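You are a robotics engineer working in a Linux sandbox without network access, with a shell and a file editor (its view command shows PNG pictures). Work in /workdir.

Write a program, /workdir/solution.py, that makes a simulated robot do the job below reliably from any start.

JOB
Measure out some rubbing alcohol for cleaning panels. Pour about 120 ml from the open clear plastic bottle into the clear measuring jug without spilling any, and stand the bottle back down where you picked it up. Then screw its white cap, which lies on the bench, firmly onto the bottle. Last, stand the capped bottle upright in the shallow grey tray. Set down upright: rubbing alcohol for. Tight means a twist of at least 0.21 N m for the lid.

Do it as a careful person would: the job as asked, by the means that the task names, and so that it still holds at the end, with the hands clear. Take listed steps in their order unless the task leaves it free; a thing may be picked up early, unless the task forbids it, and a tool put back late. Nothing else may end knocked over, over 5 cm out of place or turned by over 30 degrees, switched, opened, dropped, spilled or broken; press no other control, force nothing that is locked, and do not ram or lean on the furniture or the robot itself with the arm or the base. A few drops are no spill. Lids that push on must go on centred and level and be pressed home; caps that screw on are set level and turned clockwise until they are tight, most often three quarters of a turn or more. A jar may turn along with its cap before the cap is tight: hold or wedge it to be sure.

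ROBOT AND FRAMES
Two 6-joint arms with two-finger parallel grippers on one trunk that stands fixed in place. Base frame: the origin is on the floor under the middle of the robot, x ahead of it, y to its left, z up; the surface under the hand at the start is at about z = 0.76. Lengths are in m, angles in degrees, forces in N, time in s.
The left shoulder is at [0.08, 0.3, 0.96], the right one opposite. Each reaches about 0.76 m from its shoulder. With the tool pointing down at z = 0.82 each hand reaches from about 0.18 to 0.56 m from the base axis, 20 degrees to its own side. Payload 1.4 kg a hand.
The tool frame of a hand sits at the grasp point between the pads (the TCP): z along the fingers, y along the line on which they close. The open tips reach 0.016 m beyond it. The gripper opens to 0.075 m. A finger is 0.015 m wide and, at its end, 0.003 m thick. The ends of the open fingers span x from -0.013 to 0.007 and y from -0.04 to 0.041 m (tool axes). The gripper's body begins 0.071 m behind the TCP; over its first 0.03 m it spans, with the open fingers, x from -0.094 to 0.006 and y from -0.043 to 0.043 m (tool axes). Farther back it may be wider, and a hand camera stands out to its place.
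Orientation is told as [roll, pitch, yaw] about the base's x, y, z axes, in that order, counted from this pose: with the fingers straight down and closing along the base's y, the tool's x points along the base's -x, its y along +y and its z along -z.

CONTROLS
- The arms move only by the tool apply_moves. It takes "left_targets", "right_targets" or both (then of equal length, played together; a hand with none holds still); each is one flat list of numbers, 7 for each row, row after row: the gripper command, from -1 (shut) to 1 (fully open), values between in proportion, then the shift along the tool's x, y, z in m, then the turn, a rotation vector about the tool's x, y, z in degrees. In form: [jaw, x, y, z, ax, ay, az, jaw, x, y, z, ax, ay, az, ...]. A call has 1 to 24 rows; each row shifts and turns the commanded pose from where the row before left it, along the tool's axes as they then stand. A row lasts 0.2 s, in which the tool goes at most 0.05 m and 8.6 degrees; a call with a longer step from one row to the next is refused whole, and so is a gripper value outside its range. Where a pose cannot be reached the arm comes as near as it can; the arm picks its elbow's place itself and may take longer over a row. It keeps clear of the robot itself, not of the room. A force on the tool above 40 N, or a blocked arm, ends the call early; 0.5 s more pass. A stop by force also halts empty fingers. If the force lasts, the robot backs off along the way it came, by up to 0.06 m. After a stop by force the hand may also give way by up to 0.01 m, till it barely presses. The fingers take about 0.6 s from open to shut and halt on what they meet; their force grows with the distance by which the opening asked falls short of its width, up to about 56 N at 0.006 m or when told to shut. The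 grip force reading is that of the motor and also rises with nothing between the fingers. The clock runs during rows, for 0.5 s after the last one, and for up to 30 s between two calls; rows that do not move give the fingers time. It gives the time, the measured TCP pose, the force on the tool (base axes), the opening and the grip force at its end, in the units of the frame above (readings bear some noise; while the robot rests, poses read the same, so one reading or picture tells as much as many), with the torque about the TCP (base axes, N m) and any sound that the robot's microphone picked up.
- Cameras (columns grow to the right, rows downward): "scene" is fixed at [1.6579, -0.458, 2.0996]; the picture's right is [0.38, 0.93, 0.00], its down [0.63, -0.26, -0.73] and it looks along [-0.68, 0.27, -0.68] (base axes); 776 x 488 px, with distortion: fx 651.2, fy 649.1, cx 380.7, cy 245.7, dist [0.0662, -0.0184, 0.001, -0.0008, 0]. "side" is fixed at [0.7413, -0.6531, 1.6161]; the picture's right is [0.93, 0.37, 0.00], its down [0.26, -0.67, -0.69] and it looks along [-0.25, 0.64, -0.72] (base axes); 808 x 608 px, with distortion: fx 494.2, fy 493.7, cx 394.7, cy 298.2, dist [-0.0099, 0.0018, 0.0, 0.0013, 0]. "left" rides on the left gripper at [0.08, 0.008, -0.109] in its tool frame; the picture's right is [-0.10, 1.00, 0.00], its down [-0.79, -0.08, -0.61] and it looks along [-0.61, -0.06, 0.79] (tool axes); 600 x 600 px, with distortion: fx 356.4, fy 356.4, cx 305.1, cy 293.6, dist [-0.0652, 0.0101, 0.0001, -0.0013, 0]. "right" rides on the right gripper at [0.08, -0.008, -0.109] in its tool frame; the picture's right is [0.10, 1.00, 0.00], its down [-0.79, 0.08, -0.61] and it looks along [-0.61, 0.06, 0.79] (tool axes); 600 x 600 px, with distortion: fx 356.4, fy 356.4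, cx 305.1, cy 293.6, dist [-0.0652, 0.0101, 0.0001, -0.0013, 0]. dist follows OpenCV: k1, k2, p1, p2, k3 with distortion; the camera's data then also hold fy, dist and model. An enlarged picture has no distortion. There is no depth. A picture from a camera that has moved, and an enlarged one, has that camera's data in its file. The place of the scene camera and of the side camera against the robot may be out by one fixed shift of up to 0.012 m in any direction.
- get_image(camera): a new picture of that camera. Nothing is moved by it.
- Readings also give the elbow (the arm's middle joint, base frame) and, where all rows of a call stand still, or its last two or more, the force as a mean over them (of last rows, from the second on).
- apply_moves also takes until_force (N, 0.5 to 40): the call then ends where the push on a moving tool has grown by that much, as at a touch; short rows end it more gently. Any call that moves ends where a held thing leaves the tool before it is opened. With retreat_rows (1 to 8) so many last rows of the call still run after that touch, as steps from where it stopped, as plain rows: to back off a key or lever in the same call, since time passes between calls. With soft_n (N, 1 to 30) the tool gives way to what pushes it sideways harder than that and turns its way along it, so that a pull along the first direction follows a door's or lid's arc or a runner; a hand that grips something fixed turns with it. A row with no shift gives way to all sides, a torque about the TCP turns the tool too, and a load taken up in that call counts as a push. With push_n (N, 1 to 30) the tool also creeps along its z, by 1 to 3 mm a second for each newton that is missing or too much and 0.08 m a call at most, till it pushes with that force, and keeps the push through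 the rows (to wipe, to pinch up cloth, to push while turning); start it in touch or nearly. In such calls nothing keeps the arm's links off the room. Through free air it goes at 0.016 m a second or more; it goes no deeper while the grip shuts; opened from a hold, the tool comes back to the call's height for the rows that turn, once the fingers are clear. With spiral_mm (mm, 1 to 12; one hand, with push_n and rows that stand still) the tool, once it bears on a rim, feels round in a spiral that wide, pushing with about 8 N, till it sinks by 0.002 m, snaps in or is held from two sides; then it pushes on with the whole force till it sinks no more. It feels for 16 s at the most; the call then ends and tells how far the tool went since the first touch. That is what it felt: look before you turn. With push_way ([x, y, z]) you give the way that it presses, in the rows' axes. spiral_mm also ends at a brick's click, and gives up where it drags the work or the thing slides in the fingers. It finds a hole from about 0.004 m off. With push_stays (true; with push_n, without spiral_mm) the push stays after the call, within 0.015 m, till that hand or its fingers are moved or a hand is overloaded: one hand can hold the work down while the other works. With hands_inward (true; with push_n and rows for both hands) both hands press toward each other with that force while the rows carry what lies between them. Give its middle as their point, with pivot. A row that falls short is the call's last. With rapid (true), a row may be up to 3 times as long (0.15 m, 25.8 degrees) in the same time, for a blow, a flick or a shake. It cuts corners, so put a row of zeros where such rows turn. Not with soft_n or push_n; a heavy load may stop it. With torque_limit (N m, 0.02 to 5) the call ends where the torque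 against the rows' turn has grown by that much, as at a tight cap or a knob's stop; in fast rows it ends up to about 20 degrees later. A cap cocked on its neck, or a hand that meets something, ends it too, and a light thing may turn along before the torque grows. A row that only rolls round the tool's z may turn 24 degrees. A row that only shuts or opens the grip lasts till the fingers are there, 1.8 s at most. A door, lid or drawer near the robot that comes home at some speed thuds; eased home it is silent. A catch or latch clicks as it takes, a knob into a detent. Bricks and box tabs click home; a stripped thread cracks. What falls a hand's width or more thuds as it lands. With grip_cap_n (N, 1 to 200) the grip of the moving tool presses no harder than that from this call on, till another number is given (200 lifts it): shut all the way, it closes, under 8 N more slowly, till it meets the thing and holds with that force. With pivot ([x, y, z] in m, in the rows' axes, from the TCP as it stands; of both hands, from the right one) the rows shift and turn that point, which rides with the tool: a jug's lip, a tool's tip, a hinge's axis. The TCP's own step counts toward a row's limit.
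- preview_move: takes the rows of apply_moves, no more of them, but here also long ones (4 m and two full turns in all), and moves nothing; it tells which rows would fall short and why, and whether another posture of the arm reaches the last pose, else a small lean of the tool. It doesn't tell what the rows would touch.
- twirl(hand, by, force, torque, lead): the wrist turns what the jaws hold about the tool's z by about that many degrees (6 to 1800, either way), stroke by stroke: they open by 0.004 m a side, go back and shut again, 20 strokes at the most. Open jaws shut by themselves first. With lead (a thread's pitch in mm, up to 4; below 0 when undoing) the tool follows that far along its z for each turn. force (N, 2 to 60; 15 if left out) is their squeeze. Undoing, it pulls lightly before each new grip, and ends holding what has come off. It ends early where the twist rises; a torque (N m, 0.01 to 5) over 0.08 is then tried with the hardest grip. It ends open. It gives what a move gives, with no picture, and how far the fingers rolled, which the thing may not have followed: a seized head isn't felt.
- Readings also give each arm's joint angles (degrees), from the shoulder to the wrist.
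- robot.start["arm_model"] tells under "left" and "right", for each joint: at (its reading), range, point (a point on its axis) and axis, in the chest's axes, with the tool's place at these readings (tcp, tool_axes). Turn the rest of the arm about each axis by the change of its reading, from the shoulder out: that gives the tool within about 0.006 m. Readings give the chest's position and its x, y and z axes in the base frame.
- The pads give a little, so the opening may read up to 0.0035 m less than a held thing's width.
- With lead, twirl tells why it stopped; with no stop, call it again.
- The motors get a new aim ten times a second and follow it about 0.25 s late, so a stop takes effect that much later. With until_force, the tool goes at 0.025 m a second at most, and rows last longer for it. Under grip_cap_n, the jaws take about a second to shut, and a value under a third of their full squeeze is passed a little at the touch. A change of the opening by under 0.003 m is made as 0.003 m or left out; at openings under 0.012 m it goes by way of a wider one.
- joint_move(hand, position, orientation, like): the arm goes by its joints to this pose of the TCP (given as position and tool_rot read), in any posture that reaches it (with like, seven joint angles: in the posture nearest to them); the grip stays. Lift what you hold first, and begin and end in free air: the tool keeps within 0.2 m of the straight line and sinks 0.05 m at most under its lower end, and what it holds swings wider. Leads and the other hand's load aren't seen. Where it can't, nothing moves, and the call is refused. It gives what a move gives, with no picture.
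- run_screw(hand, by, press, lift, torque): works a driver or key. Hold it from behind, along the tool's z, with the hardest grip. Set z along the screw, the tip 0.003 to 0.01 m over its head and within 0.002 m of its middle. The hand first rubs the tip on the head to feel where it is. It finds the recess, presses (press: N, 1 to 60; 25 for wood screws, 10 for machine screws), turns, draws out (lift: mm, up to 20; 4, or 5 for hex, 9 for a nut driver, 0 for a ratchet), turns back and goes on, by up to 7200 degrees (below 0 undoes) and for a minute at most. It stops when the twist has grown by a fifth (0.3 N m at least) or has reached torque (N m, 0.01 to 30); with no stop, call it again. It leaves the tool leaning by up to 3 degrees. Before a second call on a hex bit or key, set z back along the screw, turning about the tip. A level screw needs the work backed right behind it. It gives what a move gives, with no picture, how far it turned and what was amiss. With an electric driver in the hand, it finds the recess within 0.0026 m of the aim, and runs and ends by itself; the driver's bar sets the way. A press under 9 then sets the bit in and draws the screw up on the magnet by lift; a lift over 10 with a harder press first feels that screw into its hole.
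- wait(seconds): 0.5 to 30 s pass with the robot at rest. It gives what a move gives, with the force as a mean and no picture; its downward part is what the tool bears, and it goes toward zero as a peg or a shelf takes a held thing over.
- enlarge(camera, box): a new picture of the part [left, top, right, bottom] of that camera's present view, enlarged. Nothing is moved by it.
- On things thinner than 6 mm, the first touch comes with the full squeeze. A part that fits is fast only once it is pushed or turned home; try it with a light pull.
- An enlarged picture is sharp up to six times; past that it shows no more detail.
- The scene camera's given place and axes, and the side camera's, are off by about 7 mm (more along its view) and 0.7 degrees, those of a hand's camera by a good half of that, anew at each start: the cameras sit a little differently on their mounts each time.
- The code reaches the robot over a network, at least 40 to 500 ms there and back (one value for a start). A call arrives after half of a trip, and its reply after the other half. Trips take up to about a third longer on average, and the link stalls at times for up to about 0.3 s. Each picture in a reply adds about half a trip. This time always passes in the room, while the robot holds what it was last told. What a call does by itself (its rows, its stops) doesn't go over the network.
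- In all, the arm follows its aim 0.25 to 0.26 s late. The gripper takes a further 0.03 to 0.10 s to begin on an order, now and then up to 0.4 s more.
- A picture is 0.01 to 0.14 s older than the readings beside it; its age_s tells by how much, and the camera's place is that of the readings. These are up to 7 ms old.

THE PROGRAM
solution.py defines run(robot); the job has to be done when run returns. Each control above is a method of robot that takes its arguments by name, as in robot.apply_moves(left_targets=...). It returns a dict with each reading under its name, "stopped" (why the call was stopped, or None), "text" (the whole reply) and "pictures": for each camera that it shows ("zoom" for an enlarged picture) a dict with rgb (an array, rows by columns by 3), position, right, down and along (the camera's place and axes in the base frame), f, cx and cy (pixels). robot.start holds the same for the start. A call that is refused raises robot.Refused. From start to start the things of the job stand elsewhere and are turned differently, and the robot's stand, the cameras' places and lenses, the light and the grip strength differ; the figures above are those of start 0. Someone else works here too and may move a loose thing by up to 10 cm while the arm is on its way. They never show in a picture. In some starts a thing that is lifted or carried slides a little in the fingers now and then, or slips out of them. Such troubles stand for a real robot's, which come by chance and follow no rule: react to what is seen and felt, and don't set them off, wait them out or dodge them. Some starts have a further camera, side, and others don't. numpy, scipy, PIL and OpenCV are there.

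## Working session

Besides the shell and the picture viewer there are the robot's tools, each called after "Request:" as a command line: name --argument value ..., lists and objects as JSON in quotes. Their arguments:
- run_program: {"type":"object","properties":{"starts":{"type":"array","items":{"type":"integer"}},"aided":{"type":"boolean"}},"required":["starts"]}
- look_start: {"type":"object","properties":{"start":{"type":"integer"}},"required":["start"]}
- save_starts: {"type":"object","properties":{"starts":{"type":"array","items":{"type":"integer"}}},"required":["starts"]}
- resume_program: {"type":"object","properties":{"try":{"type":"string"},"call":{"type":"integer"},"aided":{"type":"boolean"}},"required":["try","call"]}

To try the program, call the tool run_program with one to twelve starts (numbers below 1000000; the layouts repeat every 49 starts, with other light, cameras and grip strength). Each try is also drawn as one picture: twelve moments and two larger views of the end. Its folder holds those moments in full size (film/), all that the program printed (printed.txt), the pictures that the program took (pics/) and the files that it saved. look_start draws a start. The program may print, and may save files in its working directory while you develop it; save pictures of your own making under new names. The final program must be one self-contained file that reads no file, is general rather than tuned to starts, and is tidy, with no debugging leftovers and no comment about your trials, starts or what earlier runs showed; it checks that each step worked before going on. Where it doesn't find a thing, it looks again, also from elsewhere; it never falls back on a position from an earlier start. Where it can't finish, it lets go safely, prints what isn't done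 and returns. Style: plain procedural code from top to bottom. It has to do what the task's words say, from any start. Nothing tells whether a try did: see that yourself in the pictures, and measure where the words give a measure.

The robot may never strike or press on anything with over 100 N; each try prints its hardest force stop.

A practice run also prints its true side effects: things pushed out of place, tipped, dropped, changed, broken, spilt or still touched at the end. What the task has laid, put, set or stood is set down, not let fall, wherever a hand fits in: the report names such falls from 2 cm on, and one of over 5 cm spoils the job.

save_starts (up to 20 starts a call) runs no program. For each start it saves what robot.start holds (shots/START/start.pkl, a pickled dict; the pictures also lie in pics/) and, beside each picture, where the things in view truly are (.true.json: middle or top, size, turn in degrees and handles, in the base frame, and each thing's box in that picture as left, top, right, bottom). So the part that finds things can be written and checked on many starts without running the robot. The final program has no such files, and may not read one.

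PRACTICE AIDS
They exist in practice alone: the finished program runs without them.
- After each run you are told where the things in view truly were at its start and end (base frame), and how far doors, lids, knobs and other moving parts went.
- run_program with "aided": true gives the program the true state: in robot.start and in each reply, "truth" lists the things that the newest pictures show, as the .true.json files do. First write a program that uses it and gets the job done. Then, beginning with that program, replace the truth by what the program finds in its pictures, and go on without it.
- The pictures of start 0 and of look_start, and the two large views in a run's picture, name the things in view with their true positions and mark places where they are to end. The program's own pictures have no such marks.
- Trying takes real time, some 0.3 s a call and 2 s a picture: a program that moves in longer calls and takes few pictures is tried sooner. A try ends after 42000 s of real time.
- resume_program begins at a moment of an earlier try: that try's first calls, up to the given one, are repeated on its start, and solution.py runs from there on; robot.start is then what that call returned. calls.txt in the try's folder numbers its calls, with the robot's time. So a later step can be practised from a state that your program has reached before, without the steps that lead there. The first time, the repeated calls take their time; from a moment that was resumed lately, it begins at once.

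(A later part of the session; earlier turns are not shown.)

View /workdir/runs/041_start318/film.png

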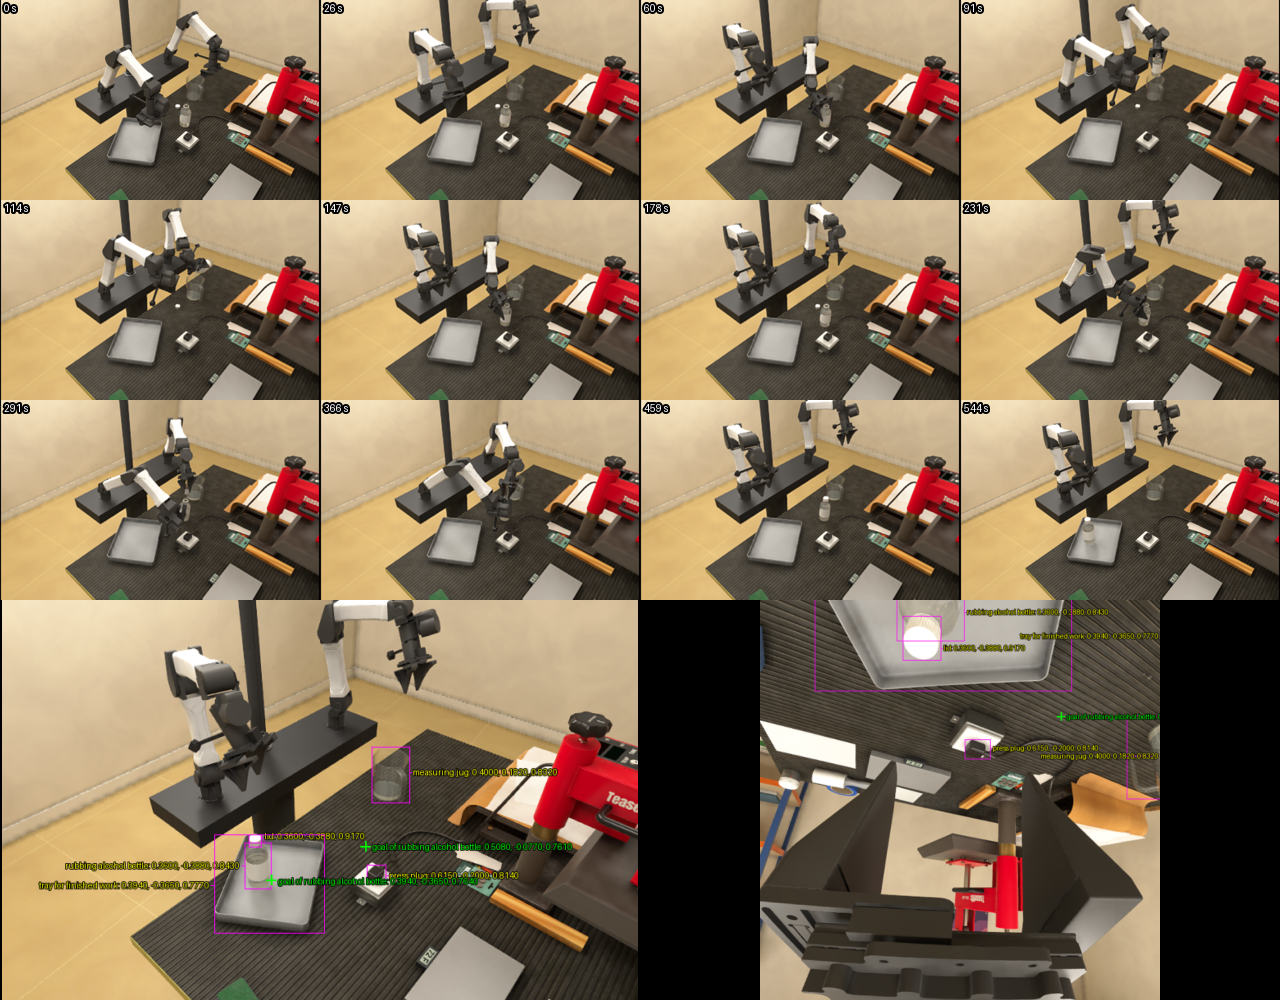

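```bash
cd /workdir && cat > dev/jugs.py <<'EOF'
"""Contact sheet of the last jug zoom of each try (the last zoom before the long gap to the capping)."""
import sys, glob, re
from PIL import Image, ImageDraw
runs = sorted(sum((glob.glob('runs/' + g) for g in sys.argv[2:]), []))
tiles = []
for r in runs:
    n = sorted(int(re.findall(r'(\d+)_zoom', p)[0]) for p in glob.glob(r + '/pics/*_zoom.png'))
    last = next((a for a, b in zip(n, n[1:]) if b - a > 35), n[-1])
    im = Image.open(f'{r}/pics/{last:03d}_zoom.png').convert('RGB')
    im = im.resize((700, int(700 * im.height / im.width)))
    ImageDraw.Draw(im).text((5, 5), f'{r} {last}', fill=(255, 255, 0))
    tiles.append(im)
h = max(t.height for t in tiles)
sheet = Image.new('RGB', (1400, h * ((len(tiles) + 1) // 2)))
for i, t in enumerate(tiles):
    sheet.paste(t, (700 * (i % 2), h * (i // 2)))
sheet.save(sys.argv[1])
EOF
python3 dev/jugs.py /tmp/jugs041.png '041_*'; sed -n 420,900p solution.py
```

```text
    view["C"], view["A"] = C + A @ view["offset"], A @ view["crop"]
    return view


def look(arm, box=None):
    """A view from the hand's camera, enlarged if a box is given."""
    robot, hand, q = arm["robot"], arm["hand"], joints_now(arm)
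    shift, axes = arm["mount_read"]
    reply = robot.get_image(camera=hand) if box is None else robot.enlarge(camera=hand, box=[int(v) for v in box])
    view = make_view(reply["pictures"][hand if box is None else "zoom"])
    if box is None:
        R = view["A"] @ axes.T
        q = solve_chain(arm, view["C"] - R @ shift, R, q, 0)[0]
    p, R = chain(arm, q)[:2]
    view.update(q=q, hand=hand, offset=(view["C"] - p - R @ shift) @ R @ axes, crop=(R @ axes).T @ view["A"],
                free=np.ones(view["rgb"].shape[:2], np.uint8))
    return place_view(arm, view)


def look_closely(arm, point, radius):
    """An enlarged view of a ball of this radius round a point."""
    C, A = camera_at(arm, pose_now(arm))
    half = np.clip(arm["lens"]["f"] * radius / ((point - C) @ A[:, 2]), 50, 280)
    u, v = np.clip(project({**arm["lens"], "C": C, "A": A}, point), half, arm["width"] - 1 - half)
    return look(arm, [u - half, v - half, u + half, v + half])


def look_at_bench(arm):
    """A whole view with the robot masked out. It also refines the arm's model."""
    view = look(arm)
    levelled = level_on_mat(view, 10.0 if len(arm["levelled"]) < 3 else 2.0)
    if levelled:
        arm["levelled"].append((view["q"], *levelled))
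        calibrate(arm)
        place_view(arm, view)
    view["free"] = free_pixels(view, np.vstack([robot_balls(arm, view["q"]), robot_balls(arm["other"])]))
    return view


def free_pixels(view, balls):
    """Which pixels the robot doesn't cover."""
    free = np.full(view["rgb"].shape[:2], 255, np.uint8)
    depths = (balls[:, :3] - view["C"]) @ view["A"][:, 2]
    for (u, v), depth, radius in zip(project(view, balls[:, :3]), depths, balls[:, 3]):
        if depth > 0.02 and u > -4000:
            cv2.circle(free, (int(u), int(v)), int(view["f"] * (radius + 0.004) / depth), 0, -1)
    return free


# ---------------------------------------------------------------- room to move
# The robot's parts and what it holds are balls (x, y, z, radius). The things on the bench are sets
# of upright posts (x, y, radius, height). room[name] is the foot and the azimuth of a thing that
# stands in a known place.

POSTS = {"bottle": [(0, 0, 0.031, 0.125), (0, 0, 0.018, 0.164)],
         "cap": [(0, 0, 0.016, 0.016)],
         "jug": [(0, 0, 0.062, 0.147), (-0.058, 0, 0.014, 0.147), (0.083, 0, 0.02, 0.142)],
         "tray": [(a * (TRAY[0] - 0.006), b * (TRAY[1] - 0.006), 0.008, TRAY[2])
                  for k in np.linspace(-1, 1, 21) for a, b in ((k, 1), (k, -1), (1, k), (-1, k))]}


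def balls_between(a, b, radius, spacing=0.02):
    n = int(np.ceil(np.linalg.norm(np.subtract(b, a)) / spacing)) + 1
    return np.c_[np.linspace(a, b, n), np.full(n, radius)]


@lru_cache(maxsize=None)
def hand_balls(opening):
    """The hand in its tool axes."""
    balls = [balls_between((-0.044, 0, -0.095), (-0.044, 0, -0.19), 0.029),
             balls_between((0.0, 0, -0.13), (0.07, 0, -0.122), 0.008),
             balls_between((0.087, -0.006, -0.119), (0.087, 0.006, -0.119), 0.021)]
    for y in (-0.031, 0.0, 0.031):
        balls.append(balls_between((-0.082, y, -0.078), (-0.006, y, -0.078), 0.014))
    for side in (-1, 1):
        for x, z, thick in ((-0.006, 0.014, 0.003), (-0.018, 0.0, 0.006), (-0.036, -0.02, 0.010),
                            (-0.055, -0.04, 0.019), (-0.081, -0.06, 0.028)):
            y = side * (opening + thick) / 2
            balls.append(balls_between((x, y, z), (0.007 - thick / 2, y, z), thick / 2 + 0.001, 0.012))
    return np.vstack(balls)


def load_balls(held):
    """What a hand holds, in its tool axes."""
    if held is None:
        return np.zeros((0, 4))
    if held["name"] == "cap":
        balls = np.array([(0, 0, 0.012, 0.018)])
    else:
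        balls = np.vstack([balls_between((0, 0, 0.032), (0, 0, 0.108), 0.032), [(0, 0, 0.15, 0.02)],
                           [(*(0.024 * heading(a) + 0.009 * UP), 0.009) for a in range(0, 360, 45)]])
    return placed(balls, (held["foot"], swing(UP, held["axis"])))


def placed(balls, pose):
    return np.c_[pose[0] + balls[:, :3] @ pose[1].T, balls[:, 3]]


def robot_balls(arm, q=None):
    """An arm with its hand and what it holds, in a posture or as it stands."""
    q = joints_now(arm) if q is None else q
    p, R, points, axes = chain(arm, q + joint_errors(arm, q))
    hand = np.vstack([hand_balls(round(gap(arm), 3)), load_balls(arm["held"])])
    balls = np.vstack([balls_between(points[1], points[2], 0.042, 0.04), balls_between(points[2], points[3], 0.04, 0.03),
                       balls_between(points[3], points[4] + 0.028 * axes[4], 0.04, 0.03), placed(hand, (p, R))])
    return placed(balls, (arm["shift"], arm["foot"]))


def posts_of(name, place):
    """A thing's posts as x, y, radius and the height of their tops."""
    posts = np.array(POSTS[name])
    middles = place["foot"] + posts[:, :2] @ turn(UP, place["azimuth"]).T[:2]
    return np.c_[middles[:, :2], posts[:, 2], middles[:, 2] + posts[:, 3]]


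def room_round(balls, room, others, without=None):
    """The least distance from these balls to the things on the bench, to other balls and to the bench.

    The bench's height is well known, so the hand may come closer to it than to the rest.
    """
    distances = [balls[:, 2] - BENCH + 0.015, (cdist(balls[:, :3], others[:, :3]) - others[:, 3]).min(1)]
    for name, place in room.items():
        if name != without:
            posts = posts_of(name, place)
            beside = np.maximum(cdist(balls[:, :2], posts[:, :2]) - posts[:, 2], 0)
            distances.append(np.hypot(beside, np.maximum(balls[:, 2:3] - posts[:, 3], 0)).min(1))
    return (np.min(distances, 0) - balls[:, 3]).min()


def clearance(arm, room, postures, without=None):
    balls = np.vstack([robot_balls(arm, q) for q in postures])
    trunk = [balls_between((0.09, -0.4, 0.81), (0.09, 0.4, 0.81), 0.06, 0.04),
             balls_between((0, 0, 0.8), (0, 0, 1.3), 0.1, 0.05)]
    return room_round(balls, room, np.vstack([robot_balls(arm["other"]), *trunk]), without)


def first_good(options, enough, least):
    """Of (clearance, option) pairs, the first option that is clear enough, else the clearest; or None."""
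    best = (least, None)
    for pair in options:
        if pair[0] >= enough:
            return pair[1]
        best = max(best, pair, key=lambda each: each[0])
    return best[1]


def rest_posture(arm):
    return joints_for(arm, (np.array([0.32, 0.36 * arm["side"], 1.08]), aim(-20 * arm["side"], 60)))


def raised(arm, q, height):
    """A posture above this one, in which the arm and its load are at least so high over the bench."""
    p, R = true_pose(arm, q)
    balls = robot_balls(arm, q)
    rise = max(0, BENCH + height - (balls[:, 2] - balls[:, 3]).min())
    outward = heading(bearing(p - arm["points"][0]))
    for back in (0, 0.04, 0.08, 0.12, 0.16, -0.04):
        above = joints_for(arm, (p + rise * UP - back * outward, R), q)
        if above is not None:
            return above
    return q


def go(arm, room, goal):
    """Take the arm to a posture by the lowest way that is free."""
    start = joints_now(arm)
    ends = clearance(arm, room, [start, goal])
    detours = [[]]
    for height in (0.07, 0.12, 0.2):
        above_start, above_goal = raised(arm, start, height), raised(arm, goal, height)
        detours += [[above_start], [above_goal], [above_start, above_goal]]
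    if arm["held"] is None:
        detours.append([above_start, rest_posture(arm), above_goal])

    def leg(a, b):
        if arm["held"] is None:
            return joint_line(arm, a, b)
        return postures_along(arm, blend(true_pose(arm, a), true_pose(arm, b), 0.016), a) or joint_line(arm, a, b, 0.016)

    def ways():
        for detour in detours:
            stops = [start, *detour, goal]
            way = [q for a, b in zip(stops, stops[1:]) for q in leg(a, b)]
            yield clearance(arm, room, way), way

    way = first_good(ways(), min(0.03, ends - 0.2 * abs(ends)), min(0.008, ends - 0.003))
    if way is None:
        raise Setback(f"the {arm['hand']} arm has no free way")
    play(arm, way)


def go_to(arm, room, pose):
    goal = joints_for(arm, pose)
    if goal is None:
        raise Setback(f"the {arm['hand']} hand cannot reach where it has to go")
    go(arm, room, goal)
    settle(arm, pose, 0.003)


def rest(arm, room):
    go(arm, room, rest_posture(arm))


def back_out(arm, room, name):
    """Take the open hand straight away from a thing."""
    p, R = pose_now(arm)
    back = -heading(bearing(R[:, 2]))
    ways = [postures_along(arm, blend((p, R), (p + a * back + b * UP, R), 0.012), joints_now(arm))
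            for a, b in ((0.075, 0.035), (0.06, 0.07), (0.03, 0.1), (0, 0.11), (0.04, 0.04))]
    way = first_good(((clearance(arm, room, way[1:], name), way) for way in ways if way), 0.016, -1)
    if way:
        play(arm, way)


# ---------------------------------------------------------------- finding things
# A round thing is known by its outline, a table of probes. Each probe compares the picture just
# inside and just outside of an edge. Its columns: height, radius, angle from the side that faces the
# camera (nan on a silhouette), side of the silhouette, slope of the wall, kind of edge, weight.

# The inside is brighter, is darker, is seen through plastic, is the mat seen through plastic, is a light
# grey against the dark mat or the yellow floor, or just differs.
BRIGHT, DARK, VEIL, HAZE, GREY, ANY = range(6)


def arc(z, radius, first, last, n, kind, weight=1.0):
    return [(z, radius, np.radians(a), 0, 0, kind, weight) for a in np.linspace(first, last, n)]


def flanks(z0, r0, z1, r1, n, kind, weight=1.0):
    return [(z, r, np.nan, side, (r1 - r0) / (z1 - z0), kind, weight)
            for side in (-1, 1) for z, r in np.linspace((z0, r0), (z1, r1), n)]


OUTLINES = {name: np.array(probes) for name, probes in {
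    "cap": arc(0.0005, 0.016, -75, 75, 9, BRIGHT) + arc(0.0155, 0.0156, 105, 255, 9, BRIGHT)
    + flanks(0.003, 0.016, 0.013, 0.016, 3, BRIGHT),
    "bottle": flanks(0.038, 0.031, 0.092, 0.031, 8, BRIGHT) + arc(0.034, 0.031, -70, 70, 10, BRIGHT)
    + arc(0.096, 0.031, 110, 250, 10, BRIGHT, 0.7) + arc(0.142, 0.0162, 0, 340, 18, BRIGHT, 0.5)
    + arc(0.142, 0.0128, 0, 340, 18, DARK, 0.3) + flanks(0.006, 0.031, 0.028, 0.031, 3, VEIL, 0.5),
    "jug": flanks(0.006, 0.0502, 0.12, 0.0585, 14, VEIL, 0.7) + arc(0.145, 0.06, 100, 260, 16, VEIL, 0.7)
    + arc(0.0, 0.0495, -75, 75, 14, HAZE) + arc(0.004, 0.048, 80, 280, 18, HAZE),
    "near bottle": flanks(0.007, 0.0302, 0.03, 0.0302, 5, ANY) + flanks(0.037, 0.031, 0.093, 0.031, 11, ANY)
    + flanks(0.112, 0.0302, 0.122, 0.0231, 3, ANY, 0.7) + arc(0.0022, 0.028, -60, 60, 10, ANY, 0.7)
    + arc(0.0332, 0.031, -65, 65, 14, ANY) + arc(0.0967, 0.031, -65, 65, 14, ANY),
    "near cap": arc(0.0, 0.0161, -80, 80, 24, BRIGHT) + arc(0.0162, 0.015, 110, 250, 16, ANY)
    + flanks(0.002, 0.01635, 0.008, 0.01635, 6, ANY),
    "neck": arc(0.1401, 0.0158, -70, 70, 20, ANY) + arc(0.141, 0.016, 75, 105, 7, ANY) + arc(0.141, 0.016, 255, 285, 7, ANY)
    + arc(0.1416, 0.0158, 110, 250, 18, ANY, 0.7) + arc(0.1417, 0.0126, -60, 60, 12, ANY, 0.5)
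    + flanks(0.147, 0.013, 0.156, 0.013, 5, ANY, 0.7),
    "near jug": arc(0.0, 0.0497, -70, 70, 24, BRIGHT) + arc(JUG_FLOOR, 0.0483, -70, 70, 24, BRIGHT),
}.items()}
SURE = {"bottle": 0.18, "cap": 0.34, "jug": 0.18, "tray": 0.28,     # the least scores that count as seen
        "near bottle": 0.25, "near cap": 0.36, "neck": 0.25, "near jug": 0.12}
RANDOM = np.random.default_rng(0)


def shade_at(view, pixels, blur):
    """Log colours at these pixels, blurred by so many pixels."""
    level = max(0, int(round(2 * np.log2(blur / 0.6))))
    shades = view.setdefault("shades", {})
    if level not in shades:
        shades[level] = cv2.GaussianBlur(np.log(view["rgb"].astype(np.float32) + 12), (0, 0), 0.6 * 2 ** (level / 2))
    return cv2.remap(shades[level], pixels.astype(np.float32), None, cv2.INTER_LINEAR, borderMode=cv2.BORDER_REPLICATE)


def seen_at(view, pixels):
    return cv2.remap(view["free"], pixels.astype(np.float32), None, cv2.INTER_NEAREST) > 0


def edge_votes(view, points, tangents, kinds, reach):
    """How well each edge shows (-1 to 1), and whether it is in sight. The inside lies left of the tangent."""
    inward = reach * unit(np.cross(view["C"] - points, tangents))
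    inner, outer = project(view, points + inward), project(view, points - inward)
    seen = seen_at(view, inner) & seen_at(view, outer)
    if not seen.any():
        return np.zeros(seen.shape), seen
    blur = 0.22 * np.median(np.linalg.norm(inner[seen] - outer[seen], axis=1))
    inside, outside = shade_at(view, inner, blur), shade_at(view, outer, blur)
    step = (inside - outside).mean(-1)
    dim = np.tanh((4.95 - outside.mean(-1)) / 0.15)
    bluer = np.tanh((inside - outside) @ [-20, 0, 20]) * np.exp(-step * step * 2)
    veil, haze, grey = step * dim / 0.2, step / 0.3, (inside - outside) @ [-1.5, 0, 2.5]
    middle, beside = (inner + outer) / 2, (inner - outer)[..., ::-1] * [0.5, -0.5]
    across = np.linalg.norm(inside - outside, axis=-1)
    along = 1.5 * np.linalg.norm(shade_at(view, middle + beside, blur) - shade_at(view, middle - beside, blur), axis=-1)
    votes = np.choose(kinds, [step / (np.abs(step) + 0.35), -step / (np.abs(step) + 0.35),
                              1.2 * veil / (1 + veil * veil) + 0.3 * bluer,
                              (1.2 * haze / (1 + haze * haze) + 0.3 * bluer) * (dim + 1) / 2,
                              grey / (np.abs(grey) + 0.35), (across - along) / (across + along + 0.05)])
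    return votes * seen, seen


def outline_edges(view, outline, bases, axes):
    """For each base point and axis, the points and tangents of an outline's probes."""
    z, r, angle, side, slope = outline.T[:5]
    to_camera = view["C"] - bases
    height = (to_camera * axes).sum(1, keepdims=True)
    away = np.linalg.norm(to_camera - height * axes, axis=1, keepdims=True)
    u = ((to_camera - height * axes) / away)[:, None]
    w = np.cross(axes[:, None], u)
    angle = np.where(side == 0, angle, side * np.arccos(np.clip((r + slope * (height - z)) / away, -1, 1)))[..., None]
    out = np.cos(angle) * u + np.sin(angle) * w
    points = bases[:, None] + z[:, None] * axes[:, None] + r[:, None] * out
    tangents = np.where(side[:, None] == 0, np.cos(angle) * w - np.sin(angle) * u,
                        side[:, None] * (axes[:, None] + slope[:, None] * out))
    return points, tangents


def outline_score(views, outline, bases, axes, reach):
    """For each base point and axis, how well the outline shows in the views; and in how many views' worth."""
    axes, weights = np.broadcast_to(axes, bases.shape), outline[:, 6] / outline[:, 6].sum()
    kinds = outline[:, 5].astype(int)
    votes, seen = np.sum([np.array(edge_votes(view, *outline_edges(view, outline, bases, axes), kinds, reach)) @ weights
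                          for view in views], 0)
    return votes / (seen + 0.15 * len(views)), seen


def close_in(score, spans, reaches, samples=300):
    """The numbers, each within about its span of zero, that score best as the probes' reach narrows."""
    tried = RANDOM.normal(size=(3 * samples, len(spans))) * spans * 0.6
    for reach in reaches:
        scores = score(tried, reach)
        top = tried[np.argsort(-scores)[:samples // 8]]
        a, b, c = top[RANDOM.integers(len(top), size=(3, samples))]
        tried = np.vstack([top, a + RANDOM.uniform(0.1, 0.8, (samples, 1)) * (b - c)])
    return top[0], scores.max()


def find_standing(views, name, near=None, within=0.0):
    """The foot of a round thing that stands on the bench, anywhere or near a place, and how well it shows."""
    outline = OUTLINES[name]
    if near is None:
        spots = np.mgrid[0.26:0.80:0.009, -0.66:0.62:0.009].reshape(2, -1).T
    else:
        spots = np.mgrid[-within:within + 0.001:0.006, -within:within + 0.001:0.006].reshape(2, -1).T + near[:2]
    spots = np.c_[spots, np.full(len(spots), BENCH)]
    scores = outline_score(views, outline[::2] if near is None else outline, spots, UP, 0.007)[0]
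    found = []
    while len(found) < 3 and scores.max() > -1:
        spot = spots[scores.argmax()]
        scores[np.linalg.norm(spots - spot, axis=1) < 0.025] = -1
        shift, score = close_in(lambda x, reach: outline_score(views, outline, spot + x @ np.eye(2, 3), UP, reach)[0],
                                [0.009, 0.009], [0.004, 0.003, 0.002, 0.002], 100)
        found.append((spot + shift @ np.eye(2, 3), score))
    return max(found, key=lambda each: each[1])


def find_handle(views, jug):
    """The azimuth of the jug's handle, told by the red numbers of the scale, which lie 84 degrees before it."""
    azimuths = np.arange(0, 360, 3)
    heights = np.array([0.0345, 0.05, 0.065, 0.079, 0.0935, 0.1065, 0.1195])
    outward = np.array([heading(azimuth - 84) for azimuth in azimuths])
    points = jug + outward[:, None] * (0.0495 + 0.0735 * heights)[:, None] + heights[:, None] * UP
    scores = np.zeros(len(azimuths))
    for view in views:
        pixels = project(view, points)
        redness, seen = shade_at(view, pixels, 0.9) @ [1, -1, 0], seen_at(view, pixels)
        ripple = np.tanh(np.diff(redness) * [-1, 1, -1, 1, -1, 1] / 0.05)
        scores += (ripple * seen[:, 1:] * seen[:, :-1]).sum(1)
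    return azimuths[sum(np.roll(scores, k) for k in (-2, -1, 0, 1, 2)).argmax()]


def tray_score(views, places, reach):
    """For each place (x, y, azimuth), how well the tray's outline shows in the views."""
    steps = np.linspace(-0.75, 0.75, 6)
    spots = np.array([(k, step) for k in (1, -1) for step in steps] + [(step, k) for k in (1, -1) for step in steps])
    turns = np.exp(1j * np.radians(places[:, 2:]))
    rim, out = places[:, :2] @ [[1], [1j]] + turns * (spots * TRAY[:2] @ [1, 1j]), turns * (np.fix(spots) @ [1, 1j])
    rim, out = (np.stack([z.real, z.imag, 0 * z.real], -1) for z in (rim, out))
    votes, seen = 0, 0
    for view in views:
        facing = ((view["C"] - rim) * out).sum(-1, keepdims=True) > 0
        points = rim + BENCH * UP + np.where(facing, -0.005 * out, TRAY[2] * UP)
        view_votes, view_seen = edge_votes(view, points, np.cross(UP, out), GREY, reach)
        votes, seen = votes + view_votes.mean(1), seen + view_seen.mean(1)
    return votes / (seen + 0.15 * len(views))


def find_tray(views, near=None, within=0.0):
    """The tray's place (x, y, azimuth), anywhere or near a place, and how well it shows."""
    if near is None:
        places = np.mgrid[0.3:0.74:0.025, -0.66:0.62:0.025, 0:180:10].reshape(3, -1).T
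    else:
        places = np.mgrid[-within:within + 0.001:0.015, -within:within + 0.001:0.015, -30:31:6].reshape(3, -1).T + near
    place = places[tray_score(views, places, 0.02).argmax()]
    found = []
    for first, span in ((place, 1), (place + [0, 0, 90], 1)) if near is None else ((place, 1), (near, 1), (near, 0.2)):
        shift, score = close_in(lambda x, reach: tray_score(views, first + x, reach), span * np.array([0.04, 0.04, 8]),
                                [0.02, 0.012, 0.008, 0.005, 0.004])
        found.append((first + shift, score))
    return max(found, key=lambda each: each[1])


def find(views, name, near=None):
    """Where a thing stands, anywhere or as far from a place as it may have been moved; None if it isn't seen."""
    if not views:
        return None
    if name == "tray":
        place, score = find_tray(views, near and np.r_[near["foot"][:2], near["azimuth"]], 0.12)
        foot, azimuth = np.r_[place[:2], BENCH], place[2]
    else:
        foot, score = find_standing(views, name, near and near["foot"], 0.12)
        azimuth = find_handle(views, foot) if name == "jug" else 0.0
    return {"foot": foot, "azimuth": azimuth} if score > SURE[name] else None


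def nearest_edges(view, points, tangents, reach):
    """The picture's strongest edges within reach of these probes: their places, normals and weights."""
    normals, steps = unit(np.cross(view["C"] - points, tangents)), np.linspace(-reach, reach, 41)
    pixels = project(view, points + steps[:, None, None] * normals)
    slopes = np.linalg.norm(np.gradient(np.exp(shade_at(view, pixels, 0.85)), axis=0), axis=-1)
    slopes /= np.linalg.norm(pixels[1] - pixels[0], axis=-1) + 1e-9
    best = (slopes * np.exp(-0.5 * (steps / reach) ** 2)[:, None]).argmax(0)
    weights = slopes.max(0) / (slopes.max(0) + 10) * (best % 40 > 0) * seen_at(view, pixels).all(0)
    return points + steps[best, None] * normals, normals, weights


def fit_outline(view, name, foot, axis, spans, reaches):
    """The foot and axis of a round thing that is seen from near by, and how well it shows.

    The spans tell how far the guess may be out: sideways, in depth, along the axis, and in the lean of the axis
    (radians) sideways and in depth. Each rough fit is drawn onto the nearest edges, and the best one is kept.
    """
    outline, spans = OUTLINES[name], np.array(spans) + 1e-9
    sideways = unit(np.cross(axis, view["C"] - foot))
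    frame = np.array([sideways, np.cross(axis, sideways), axis])

    def moved(x):
        shifts = np.atleast_2d(x) * spans
        axes = unit(axis + shifts[:, 3:] @ frame[:2])
        return foot + shifts[:, :3] @ frame - outline[:, 0].mean() * (axes - axis), axes

    def score(x, reach):
        return outline_score([view], outline, *moved(x), reach)[0] - 0.01 * np.square(x).sum(-1)

    def probes(x):
        return [each[0] for each in outline_edges(view, outline, *moved(x))]

    def snapped(x):
        for reach in reaches[-1] * np.array([3, 2, 1.2, 0.8]):
            edges, normals, weights = nearest_edges(view, *probes(x), reach)
            weights *= 4 * outline[:, 6] / reach
            x = least_squares(lambda x: np.r_[((probes(x)[0] - edges) * normals).sum(1) * weights, 0.5 * x],
                              x, loss="cauchy", max_nfev=6).x
        return x

    fits = [snapped(x) for x in [np.zeros(5), *(close_in(score, np.ones(5), reaches[skip:], 400)[0] for skip in range(3))]]
    feet, axes = moved(fits[score(np.array(fits), 0.6 * reaches[-1]).argmax()])
    any_edges = np.where(np.arange(7) == 5, ANY, outline)
    return feet[0], axes[0], outline_score([view], any_edges, feet, axes, 0.6 * reaches[-1])[0][0]


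def fit_mount(arm, views):
    """Find where the camera sits on the hand from the outline of the open fingers in its views."""
    corners = np.array([(-0.0493, 0.0405, -0.0285), (-0.0086, 0.0381, 0.0155), (0.005, 0.0381, 0.0155),
                        (0.005, 0.0404, 0.0155), (0.0067, 0.0467, -0.0195), (0.0067, 0.0616, -0.0535)])
    probes = np.array([(a + (b - a) * (k + 0.5) / n, b - a)
                       for a, b, n in zip(corners, corners[1:], (8, 2, 2, 6, 6)) for k in range(n)])
    points, tangents = np.vstack([probes, probes * [1, -1, 1]]).transpose(1, 0, 2)
    on_hand = [{**view, "C": arm["mount_read"][0], "A": arm["mount_read"][1], "free": np.ones_like(view["free"])}
               for view in views]

    def score(shifts, reach):
        return np.mean([edge_votes(view, points - shifts[:, None], tangents, ANY, reach)[0] for view in on_hand], (0, 2))

    arm["mount_shift"] = close_in(score, [0.008] * 3, [0.004, 0.003, 0.002, 0.0012, 0.0008, 0.0006, 0.0006])[0]
    calibrate(arm)


# ---------------------------------------------------------------- looking round

# Poses of the left hand (TCP, azimuth, pitch, roll) from which the bench is surveyed; the right hand mirrors them.
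SURVEYS = [[((0.36, 0.30, 1.05), 0, 70, 0), ((0.42, 0.42, 1.04), 15, 65, 60),
            ((0.46, 0.10, 1.04), -30, 55, -60), ((0.38, 0.14, 1.04), -35, 62, 0)],
           [((0.50, 0.36, 1.02), 5, 55, 0), ((0.50, 0.20, 1.02), -25, 58, 0),
            ((0.40, 0.02, 1.04), -55, 52, 0), ((0.27, 0.26, 1.06), -55, 66, 0)]]
# How each thing is looked at: height of the point aimed at, elevations, least distance, angle off the camera's axis.
SIGHTS = {"bottle": (0.08, (40, 30, 50, 22), 0.30, 20), "cap": (0.008, (48, 38, 30), 0.24, 20),
          "jug": (0.02, (22, 26), 0.42, 27), "tray": (0.0, (42, 32, 25), 0.46, 18)}
```

View /tmp/jugs041.png

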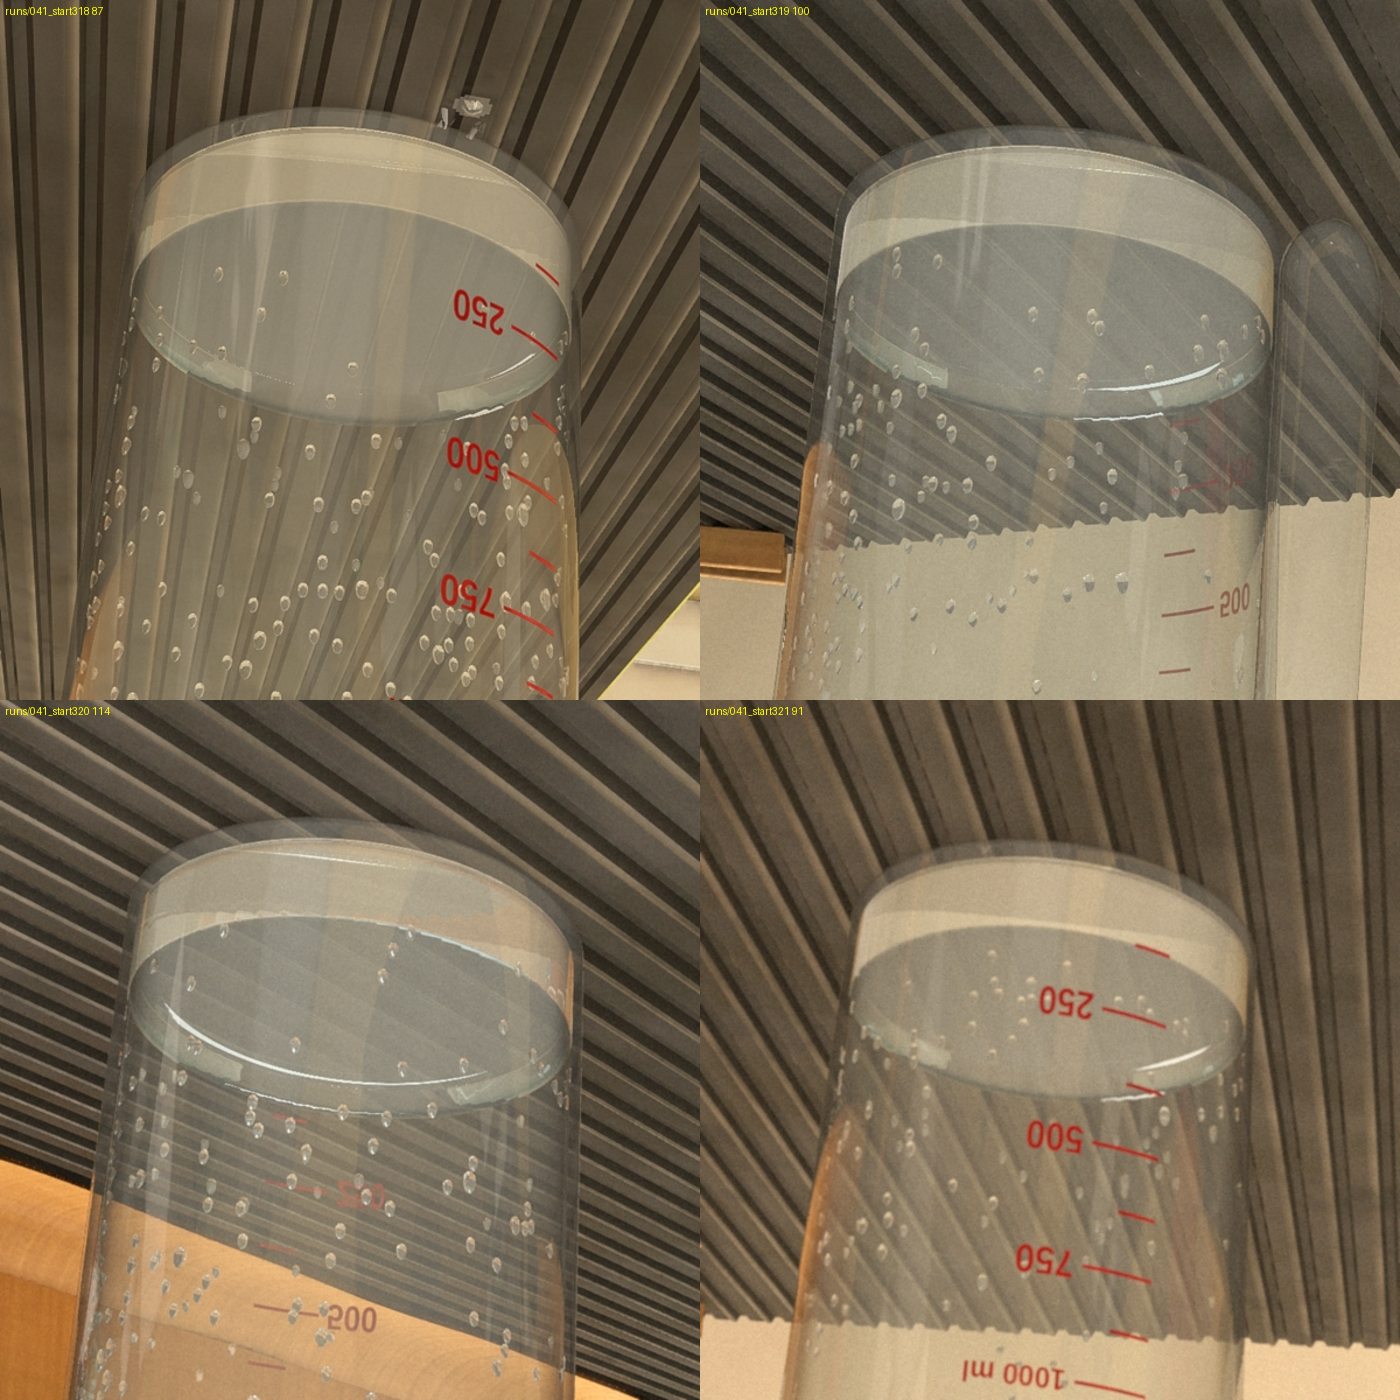

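```bash
cd /workdir && python3 - <<'EOF'
from PIL import Image, ImageDraw
ns=[60,65,67,69,72,74,76,79,81,83,87]
sheet=Image.new('RGB',(4*380,3*380))
for i,n in enumerate(ns):
    im=Image.open(f'runs/041_start318/pics/{n:03d}_zoom.png').convert('RGB').resize((380,380))
    ImageDraw.Draw(im).text((4,4),str(n),fill=(255,255,0))
    sheet.paste(im,(380*(i%4),380*(i//4)))
sheet.save('/tmp/s318.png')
EOF
sed -n 900,1300p solution.py
```

```text
def holder_of(arms, name):
    return next((arm for arm in arms if arm["held"] and arm["held"]["name"] == name), None)


def survey_views(arms, room, poses):
    """Views from these poses with the cameras of the empty hands."""
    views = []
    for arm in (arm for arm in arms if arm["held"] is None):
        side, first = arm["side"], not arm["levelled"]
        own = []
        for p, azimuth, pitch, roll in poses:
            goal = joints_for(arm, (np.array(p) * [1, side, 1], aim(azimuth * side, pitch, roll * side)))
            if goal is not None and clearance(arm, room, [goal]) > 0.03:
                go(arm, room, goal)
                own.append(look_at_bench(arm))
        if first:
            fit_mount(arm, own)
        views += [place_view(arm, view) for view in own]
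        rest(arm, room)
    return views


def survey(arms, room, names):
    """Look for those of these things whose places aren't known; if need be, from further poses."""
    views = []
    for poses in SURVEYS:
        missing = [name for name in names if name not in room and not holder_of(arms, name)]
        if missing:
            views += survey_views(arms, room, poses)
        for name in missing:
            place = find(views, name)
            if place:
                room[name] = place


def look_round(arms, room):
    """See whether anything has been moved in the meantime."""
    views = survey_views(arms, room, SURVEYS[0])
    for name, before in room.items():
        place = find(views, name)
        if place and np.linalg.norm(place["foot"] - before["foot"]) > 0.02:
            room[name] = place


def sight(arm, room, q, name, point):
    """By how much the line from the hand's camera to a point of a thing passes all else."""
    line = balls_between(camera_at(arm, true_pose(arm, q))[0], point, 0.0, 0.008)
    return room_round(line, room, robot_balls(arm["other"]), name)


def off_shoulder(arm, q):
    """The distance of the hand from its own shoulder and upper arm."""
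    p, R, points, _ = chain(arm, q)
    own = np.vstack([balls_between(points[1] - 0.11 * UP, points[1], 0.05), balls_between(points[1], points[2], 0.042)])
    return room_round(placed(hand_balls(JAW), (p, R)), {}, own)


def viewing_posture(arm, room, name):
    """A posture from which the hand's camera has a free sight of a thing."""
    height, elevations, least, off_axis = SIGHTS[name]
    target = room[name]["foot"] + height * UP
    radial = bearing(target - arm["points"][0])

    def options():
        for distance in least + np.arange(0, 0.25, 0.04):
            for elevation in elevations:
                for azimuth in radial + arm["side"] * np.array([0, -12, 12, -25, 25, -40, 40]):
                    R = aim(azimuth, elevation + 37.7 - off_axis)
                    C = target - distance * aim(azimuth, elevation)[:, 2]
                    q = joints_for(arm, (C - R @ arm["mount"][0], R), spare=5)
                    if q is not None and off_shoulder(arm, q) > 0.03:
                        yield min(clearance(arm, room, [q]) - 0.02, sight(arm, room, q, name, target + 0.015 * UP)), q

    posture = first_good(options(), 0.03, 0.0)
    if posture is None:
        raise Setback(f"the {arm['hand']} hand finds no place from which to see the {name}")
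    return posture


def still_there(arm, room, name):
    """Whether a thing in sight stands where it stood. Its place is brought up to date.

    The jug keeps its surveyed place, which is the better one for the pouring hand, and notes where this camera sees it.
    """
    before = room.pop(name)
    place = find([look_at_bench(arm)], name, before)
    if place is None:
        raise Setback(f"the {name} is not where it was")
    stayed = np.linalg.norm(place["foot"] - before["foot"]) < 0.02
    room[name] = {**before, "seen": place["foot"]} if stayed and name == "jug" else place
    return stayed


def look_up(arm, room, name):
    """Go and look at a thing, and follow it if it has been moved."""
    for _ in range(3):
        go(arm, room, viewing_posture(arm, room, name))
        if still_there(arm, room, name):
            return
    del room[name]
    raise Setback(f"the {name} is not where it was")


# ---------------------------------------------------------------- picking up and setting down
# A grip, and likewise arm["held"], is the foot and the axis of a round thing in the tool's axes.

def grip_of(pitch, height, depth):
    """The grip with the TCP so high over a thing's foot and so far beyond its axis."""
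    R = aim(0, pitch)
    return {"foot": R.T @ [-depth, 0, -height], "axis": R.T @ UP}


GRIPS = {"bottle": [grip_of(22, 0.072, 0.006), grip_of(17, 0.08, 0.006), grip_of(27, 0.076, 0.002)],
         "cap": [grip_of(50, 0.0215, -0.005), grip_of(44, 0.022, -0.005)]}
# How each thing is picked up: its width, the jaws' opening, and where the hand halts to look, behind
# and above the grasp.
PICKS = {"bottle": (0.062, JAW, 0.075, 0.015), "cap": (0.032, 0.055, 0.02, 0.035)}
SLIDES = {"bottle": 0.048, "cap": 0.012}    # how far each may slide in the fingers and still be held
SQUEEZE = 25                        # N
CARRY = 0.04                        # how far a thing is lifted off the bench
FAN = np.array([0, 10, -10, 20, -20, 30, -30, 40, -40, 50, -50, 60, -60, 75, -75])  # azimuths off the radial one
FINE = [0.004, 0.002, 0.0012, 0.001, 0.0008, 0.0006, 0.0005]    # reaches for enlarged views


def holding_pose(grip, azimuth, foot, axis=UP):
    """The pose of a hand that points to an azimuth and has a thing in this grip, at this foot and along this axis."""
    R = aim(azimuth, 0)
    R = swing(UP, axis) @ swing(R @ grip["axis"], UP) @ R
    return foot - R @ grip["foot"], R


def held_place(arm):
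    p, R = pose_now(arm)
    return p + R @ arm["held"]["foot"], R @ arm["held"]["axis"]


def note_held(arm, foot, axis):
    p, R = pose_now(arm)
    arm["held"].update(foot=R.T @ (foot - p), axis=R.T @ axis)


def see_near(arm, name, foot, axis, spans):
    """The foot and axis of the bottle or the cap right before the hand's camera, or None."""
    for widen in (1.0, 1.5):
        if name == "cap":
            view, reaches = look_closely(arm, foot + 0.008 * axis, 0.04), FINE
        else:
            view, reaches = look(arm), [0.006, 0.004, 0.003, 0.002, 0.0015, 0.001, 0.001]
        *seen, score = fit_outline(view, "near " + name, foot, axis, widen * np.array(spans), reaches)
        if score > SURE["near " + name]:
            return seen
    return None


def see_standing(arm, name, foot, span):
    """The exact foot of a thing that should stand before the hand's camera."""
    seen = see_near(arm, name, foot, UP, [span, span, 0.003, 0, 0])
    if seen is None or np.linalg.norm(seen[0] - foot) > 0.02:
        raise Setback(f"the {name} does not stand where the hand expects it")
    return seen[0]


def check_held(arm):
    """See how the thing now lies in the fingers."""
    name, (foot, axis) = arm["held"]["name"], held_place(arm)
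    seen = see_near(arm, name, foot, axis, [0.002, 0.008, 0.6 * SLIDES[name], 0.02, 0.16])
    if seen and np.linalg.norm(seen[0] - foot) < SLIDES[name]:
        note_held(arm, *seen)


def check_grip(arm):
    """Make sure that the thing has not slid far down in the fingers."""
    check_held(arm)
    if -arm["held"]["foot"] @ arm["held"]["axis"] > 0.098:
        raise Setback(f"the {arm['held']['name']} has slid down in the fingers")


def front_pose(name, grip, azimuth, foot):
    behind, above = PICKS[name][2:]
    return holding_pose(grip, azimuth, foot - behind * heading(azimuth) + above * UP)


def grasp_postures(arm, name, grip, azimuth, foot):
    front, grasp = front_pose(name, grip, azimuth, foot), holding_pose(grip, azimuth, foot)
    return postures_along(arm, [front, *blend(front, grasp, 0.03), holding_pose(grip, azimuth, foot + CARRY * UP)], spare=4)


def grasps(arm, room, name):
    """The grips and azimuths with which the hand can reach a thing, each with its clearance."""
    foot = room[name]["foot"]
    for grip in GRIPS[name]:
        for azimuth in bearing(foot - arm["points"][0]) + FAN:
            way = grasp_postures(arm, name, grip, azimuth, foot)
            if way and all(sight(arm, room, q, name, foot + SIGHTS[name][0] / 2 * UP) > 0 for q in way[:-1]):
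                yield clearance(arm, room, way, name), (grip, azimuth)


def plan_grasp(arm, room, name):
    return first_good(grasps(arm, room, name), 0.016, 0.003)


def take_hold(arm, room, name, grip, azimuth):
    """Close the hand on a thing where it stands."""
    (width, opening), foot = PICKS[name][:2], room[name]["foot"]
    set_jaw(arm, opening)
    go_to(arm, room, front_pose(name, grip, azimuth, foot))
    foot = see_standing(arm, name, foot, 0.7 * width)
    settle(arm, front_pose(name, grip, azimuth, foot), 0.002)
    move(arm, holding_pose(grip, azimuth, foot), 0.01)
    settle(arm, holding_pose(grip, azimuth, foot))
    foot = see_standing(arm, name, foot, 0.008)
    settle(arm, holding_pose(grip, azimuth, foot))
    if np.linalg.norm(pose_now(arm)[0] - holding_pose(grip, azimuth, foot)[0]) > 0.007:
        raise Setback(f"the {arm['hand']} hand does not get round the {name}")
    free_lead = lead_now(arm)
    set_jaw(arm, 0, grip_cap_n=SQUEEZE)
    if not width - 0.007 < gap(arm) < width + 0.003:
        raise Setback(f"the fingers did not close on the {name}")
    stood = np.r_[foot[:2], room.pop(name)["foot"][2]]
    arm["held"] = {"name": name, "width": width, "free_lead": free_lead, "stood": stood, "lifted": False}
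    note_held(arm, foot, UP)


def pick_up(arm, room, name):
    """Take a thing off the bench."""
    look_up(arm, room, name)
    plan = plan_grasp(arm, room, name)
    if plan is None:
        raise Setback(f"the {arm['hand']} hand cannot get at the {name}")
    take_hold(arm, room, name, *plan)
    held = arm["held"]
    held["lifted"] = True
    for height in (0.025, CARRY):
        move(arm, holding_pose(held, plan[1], held["stood"] + height * UP), 0.008)
    check_grip(arm)


def spots_round(middle):
    return [middle] + [middle + r * heading(a) for r in (0.02, 0.04, 0.06) for a in range(0, 360, 30)]


def plan_put(arm, room, name, grip, spots):
    """One of these spots at which the hand can set a thing down and back out, and the azimuth for it; or None."""
    def options():
        choices = sorted(product(spots, FAN), key=lambda pair: np.linalg.norm(pair[0] - spots[0]) + abs(pair[1]) / 1200)
        for foot, off in choices:
            azimuth = bearing(foot - arm["points"][0]) + off
            shifts = (0.06 * (UP - heading(azimuth)), CARRY * UP, 0)
            way = postures_along(arm, [holding_pose(grip, azimuth, foot + shift) for shift in shifts], spare=4)
            if way:
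                empty, loaded = {**arm, "held": None}, {**arm, "held": {**grip, "name": name}}
                yield min(clearance(empty, room, way, name), clearance(loaded, room, way[1:2], name)), (foot, azimuth)

    return first_good(options(), 0.018, 0.003)


def bring_over(arm, room, spots):
    """Take what the hand holds over one of these spots. Returns the spot and the hand's azimuth."""
    plan = plan_put(arm, room, arm["held"]["name"], arm["held"], spots)
    if plan is None:
        raise Setback(f"the {arm['hand']} hand has no room to set the {arm['held']['name']} down")
    go_to(arm, room, holding_pose(arm["held"], plan[1], plan[0] + CARRY * UP))
    return plan


def let_go(arm, room):
    """Open the hand round a thing that stands, back out, and see that it still stands."""
    name, foot = arm["held"]["name"], np.r_[held_place(arm)[0][:2], arm["held"]["stood"][2]]
    arm["held"], room[name] = None, {"foot": foot, "azimuth": 0.0}
    set_jaw(arm, PICKS[name][1])
    back_out(arm, room, name)
    room[name]["foot"][:2] = see_standing(arm, name, foot, 0.01)[:2]
    rest(arm, room)


def unload(arm, pose):
    """Command a pose with the lead of the empty hand, so that the hand will stay still when it opens."""
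    q = joints_for(arm, pose, joints_now(arm), 0.5)
    if q is None:
        raise Setback(f"the {arm['hand']} hand cannot reach where it has to go")
    command(arm, joint_line(arm, arm["sent"], q + arm["held"]["free_lead"], 0.005, 1.0))


def set_down(arm, room, foot, azimuth):
    """Lower what the hand holds onto the spot under it, until the hand stays behind its command, and let go."""
    held = arm["held"]
    check_held(arm)
    near = holding_pose(held, azimuth, foot + 0.008 * UP)
    move(arm, near, 0.008)
    settle(arm, near, 0.002)
    move(arm, holding_pose(held, azimuth, foot), 0.004)
    for depth in np.arange(0.002, 0.025, 0.004):
        unload(arm, holding_pose(held, azimuth, foot - depth * UP))
        stands, axis = held_place(arm)
        if stands[2] > foot[2] - depth + 0.003:
            break
    if stands[2] > foot[2] + 0.015 or angle_between(axis, UP) > 8:
        raise Setback(f"the {held['name']} does not stand yet")
    unload(arm, holding_pose(held, azimuth, stands - 0.002 * UP))
    held["stood"] = foot
    let_go(arm, room)


def pick_bottle_for(arms, room, spots):
    """Pick the bottle up with a hand that can also set it down at one of these spots. Returns that arm."""
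    for arm in arms[::-1]:
        plan = arm["held"] is None and plan_grasp(arm, room, "bottle")
        if plan and plan_put(arm, room, "bottle", plan[0], spots):
            pick_up(arm, room, "bottle")
            return arm
    raise Setback("neither hand can take the bottle to where it has to go")


def carry_bottle(arms, room, spot):
    arm = holder_of(arms, "bottle") or pick_bottle_for(arms, room, [spot])
    set_down(arm, room, *bring_over(arm, room, [spot]))


# ---------------------------------------------------------------- pouring

# For each tilt of the bottle: the height of its lip over the jug's rim, and how far the lip lies beyond the
# jug's middle. Whatever runs down the outside of the bottle drips into the jug.
TILTS = [0, 30, 45, 60, 70, 80, 90, 115]
LIP_HEIGHTS = [0.187, 0.177, 0.157, 0.127, 0.1, 0.074, 0.053, 0.048]
LIP_SHIFTS = [0.0, 0.025, 0.04, 0.025, 0.006, 0.0, -0.002, -0.004]
FIRST_TILT, MOST_TILT = 84, 110
YIELD = 15                          # ml that one more degree of tilt lets out, at the most


def pouring_pose(grip, jug, way, tilt):
    """The hand's pose with the bottle tilted over the jug. A way is the azimuths of the tilt and of the hand."""
    toward = heading(way[0])
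    lip = jug["foot"] + (JUG_RIM + np.interp(tilt, TILTS, LIP_HEIGHTS)) * UP + np.interp(tilt, TILTS, LIP_SHIFTS) * toward
    axis = turn(np.cross(UP, toward), tilt) @ UP
    return holding_pose(grip, way[1], lip - LIP * axis, axis)


def plan_pour(arm, room, grip):
    """A way in which this hand can tilt the bottle over the jug, or None."""
    jug = room["jug"]
    radial = bearing(jug["foot"] - arm["points"][0])

    def options():
        for across in (75, 60, 90, 105, 45):
            for sense in (-arm["side"], arm["side"]):
                way = (radial + sense * across, radial + sense * (across - 42))
                poses = [pouring_pose(grip, jug, way, tilt) for tilt in range(0, MOST_TILT + 1, 10)]
                postures = postures_along(arm, poses, spare=5)
                if postures:
                    yield clearance(arm, room, postures, "bottle"), way

    return first_good(options(), 0.008, 0.002)


def tilt_bottle(arm, jug, way, tilt, rate):
    """Tilt the bottle from where it is, at so many degrees a second."""
    now = angle_between(held_place(arm)[1], UP)
    tilts = np.linspace(now, tilt, int(abs(tilt - now) / (0.2 * rate)) + 2)[1:]
    follow(arm, [pouring_pose(arm["held"], jug, way, each) for each in tilts])


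def jug_view(watcher, jug):
    return look_closely(watcher, jug["seen"] + 0.025 * UP, 0.075)


def see_jug(watcher, jug):
    """Note exactly where the watching hand's camera sees the jug's foot."""
    foot, _, score = fit_outline(jug_view(watcher, jug), "near jug", jug["seen"], UP, [0.006, 0.008, 0, 0, 0],
                                 [0.002, 0.002, 0.0015, 0.001, 0.001])
    if score < SURE["near jug"] or np.linalg.norm(foot - jug["seen"]) > 0.015:
        raise Setback("the jug does not stand under the bottle")
    jug["seen"] = foot


def look_at_jug(watcher, jug):
    """How much is in the jug. Through its near wall the liquid shows as a band that is brighter and warmer in colour.

    The wall is unrolled and cut into upright strips, so that waves even out. A thin layer or splashes read as 0.
    """
    view, step = jug_view(watcher, jug), 0.00025
    depths, angles = np.mgrid[-0.0045:0.034:step, -50:50:108j]
    radii, angles = 0.048 + 0.0735 * depths, np.radians(angles + bearing(view["C"] - jug["seen"]))
    wall = jug["seen"] + np.stack([radii * np.cos(angles), radii * np.sin(angles), JUG_FLOOR + depths], -1)
    strips = np.median((shade_at(view, project(view, wall), 1.0) @ [1.4, 0.6, -1.3]).reshape(len(wall), 9, -1), axis=2)

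    def fall(row, span):
        return strips[row - span:row].mean(0) - strips[row:row + span].mean(0)

    def band(row):
        return fall(row, 8) + np.minimum(fall(row, 8), np.median(strips[20:row], 0) - strips[row:row + 16].mean(0))

    floors = np.argmin([fall(row, 4) for row in range(4, 25)], 0) + 4
    bands = np.array([band(row) for row in range(26, len(strips) - 16)])
    levels = (bands.argmax(0) + 26 - floors) * step
    depth = np.median(levels)
    shows = depth > 0.003 and np.median(bands.max(0)) > 0.15 and np.median(np.abs(levels - depth)) < 0.004
    return 1e6 * np.pi * depth * (0.048 + 0.037 * depth) ** 2 if shows else 0.0


def let_flow(arm, jug, way, tilt, volume):
```

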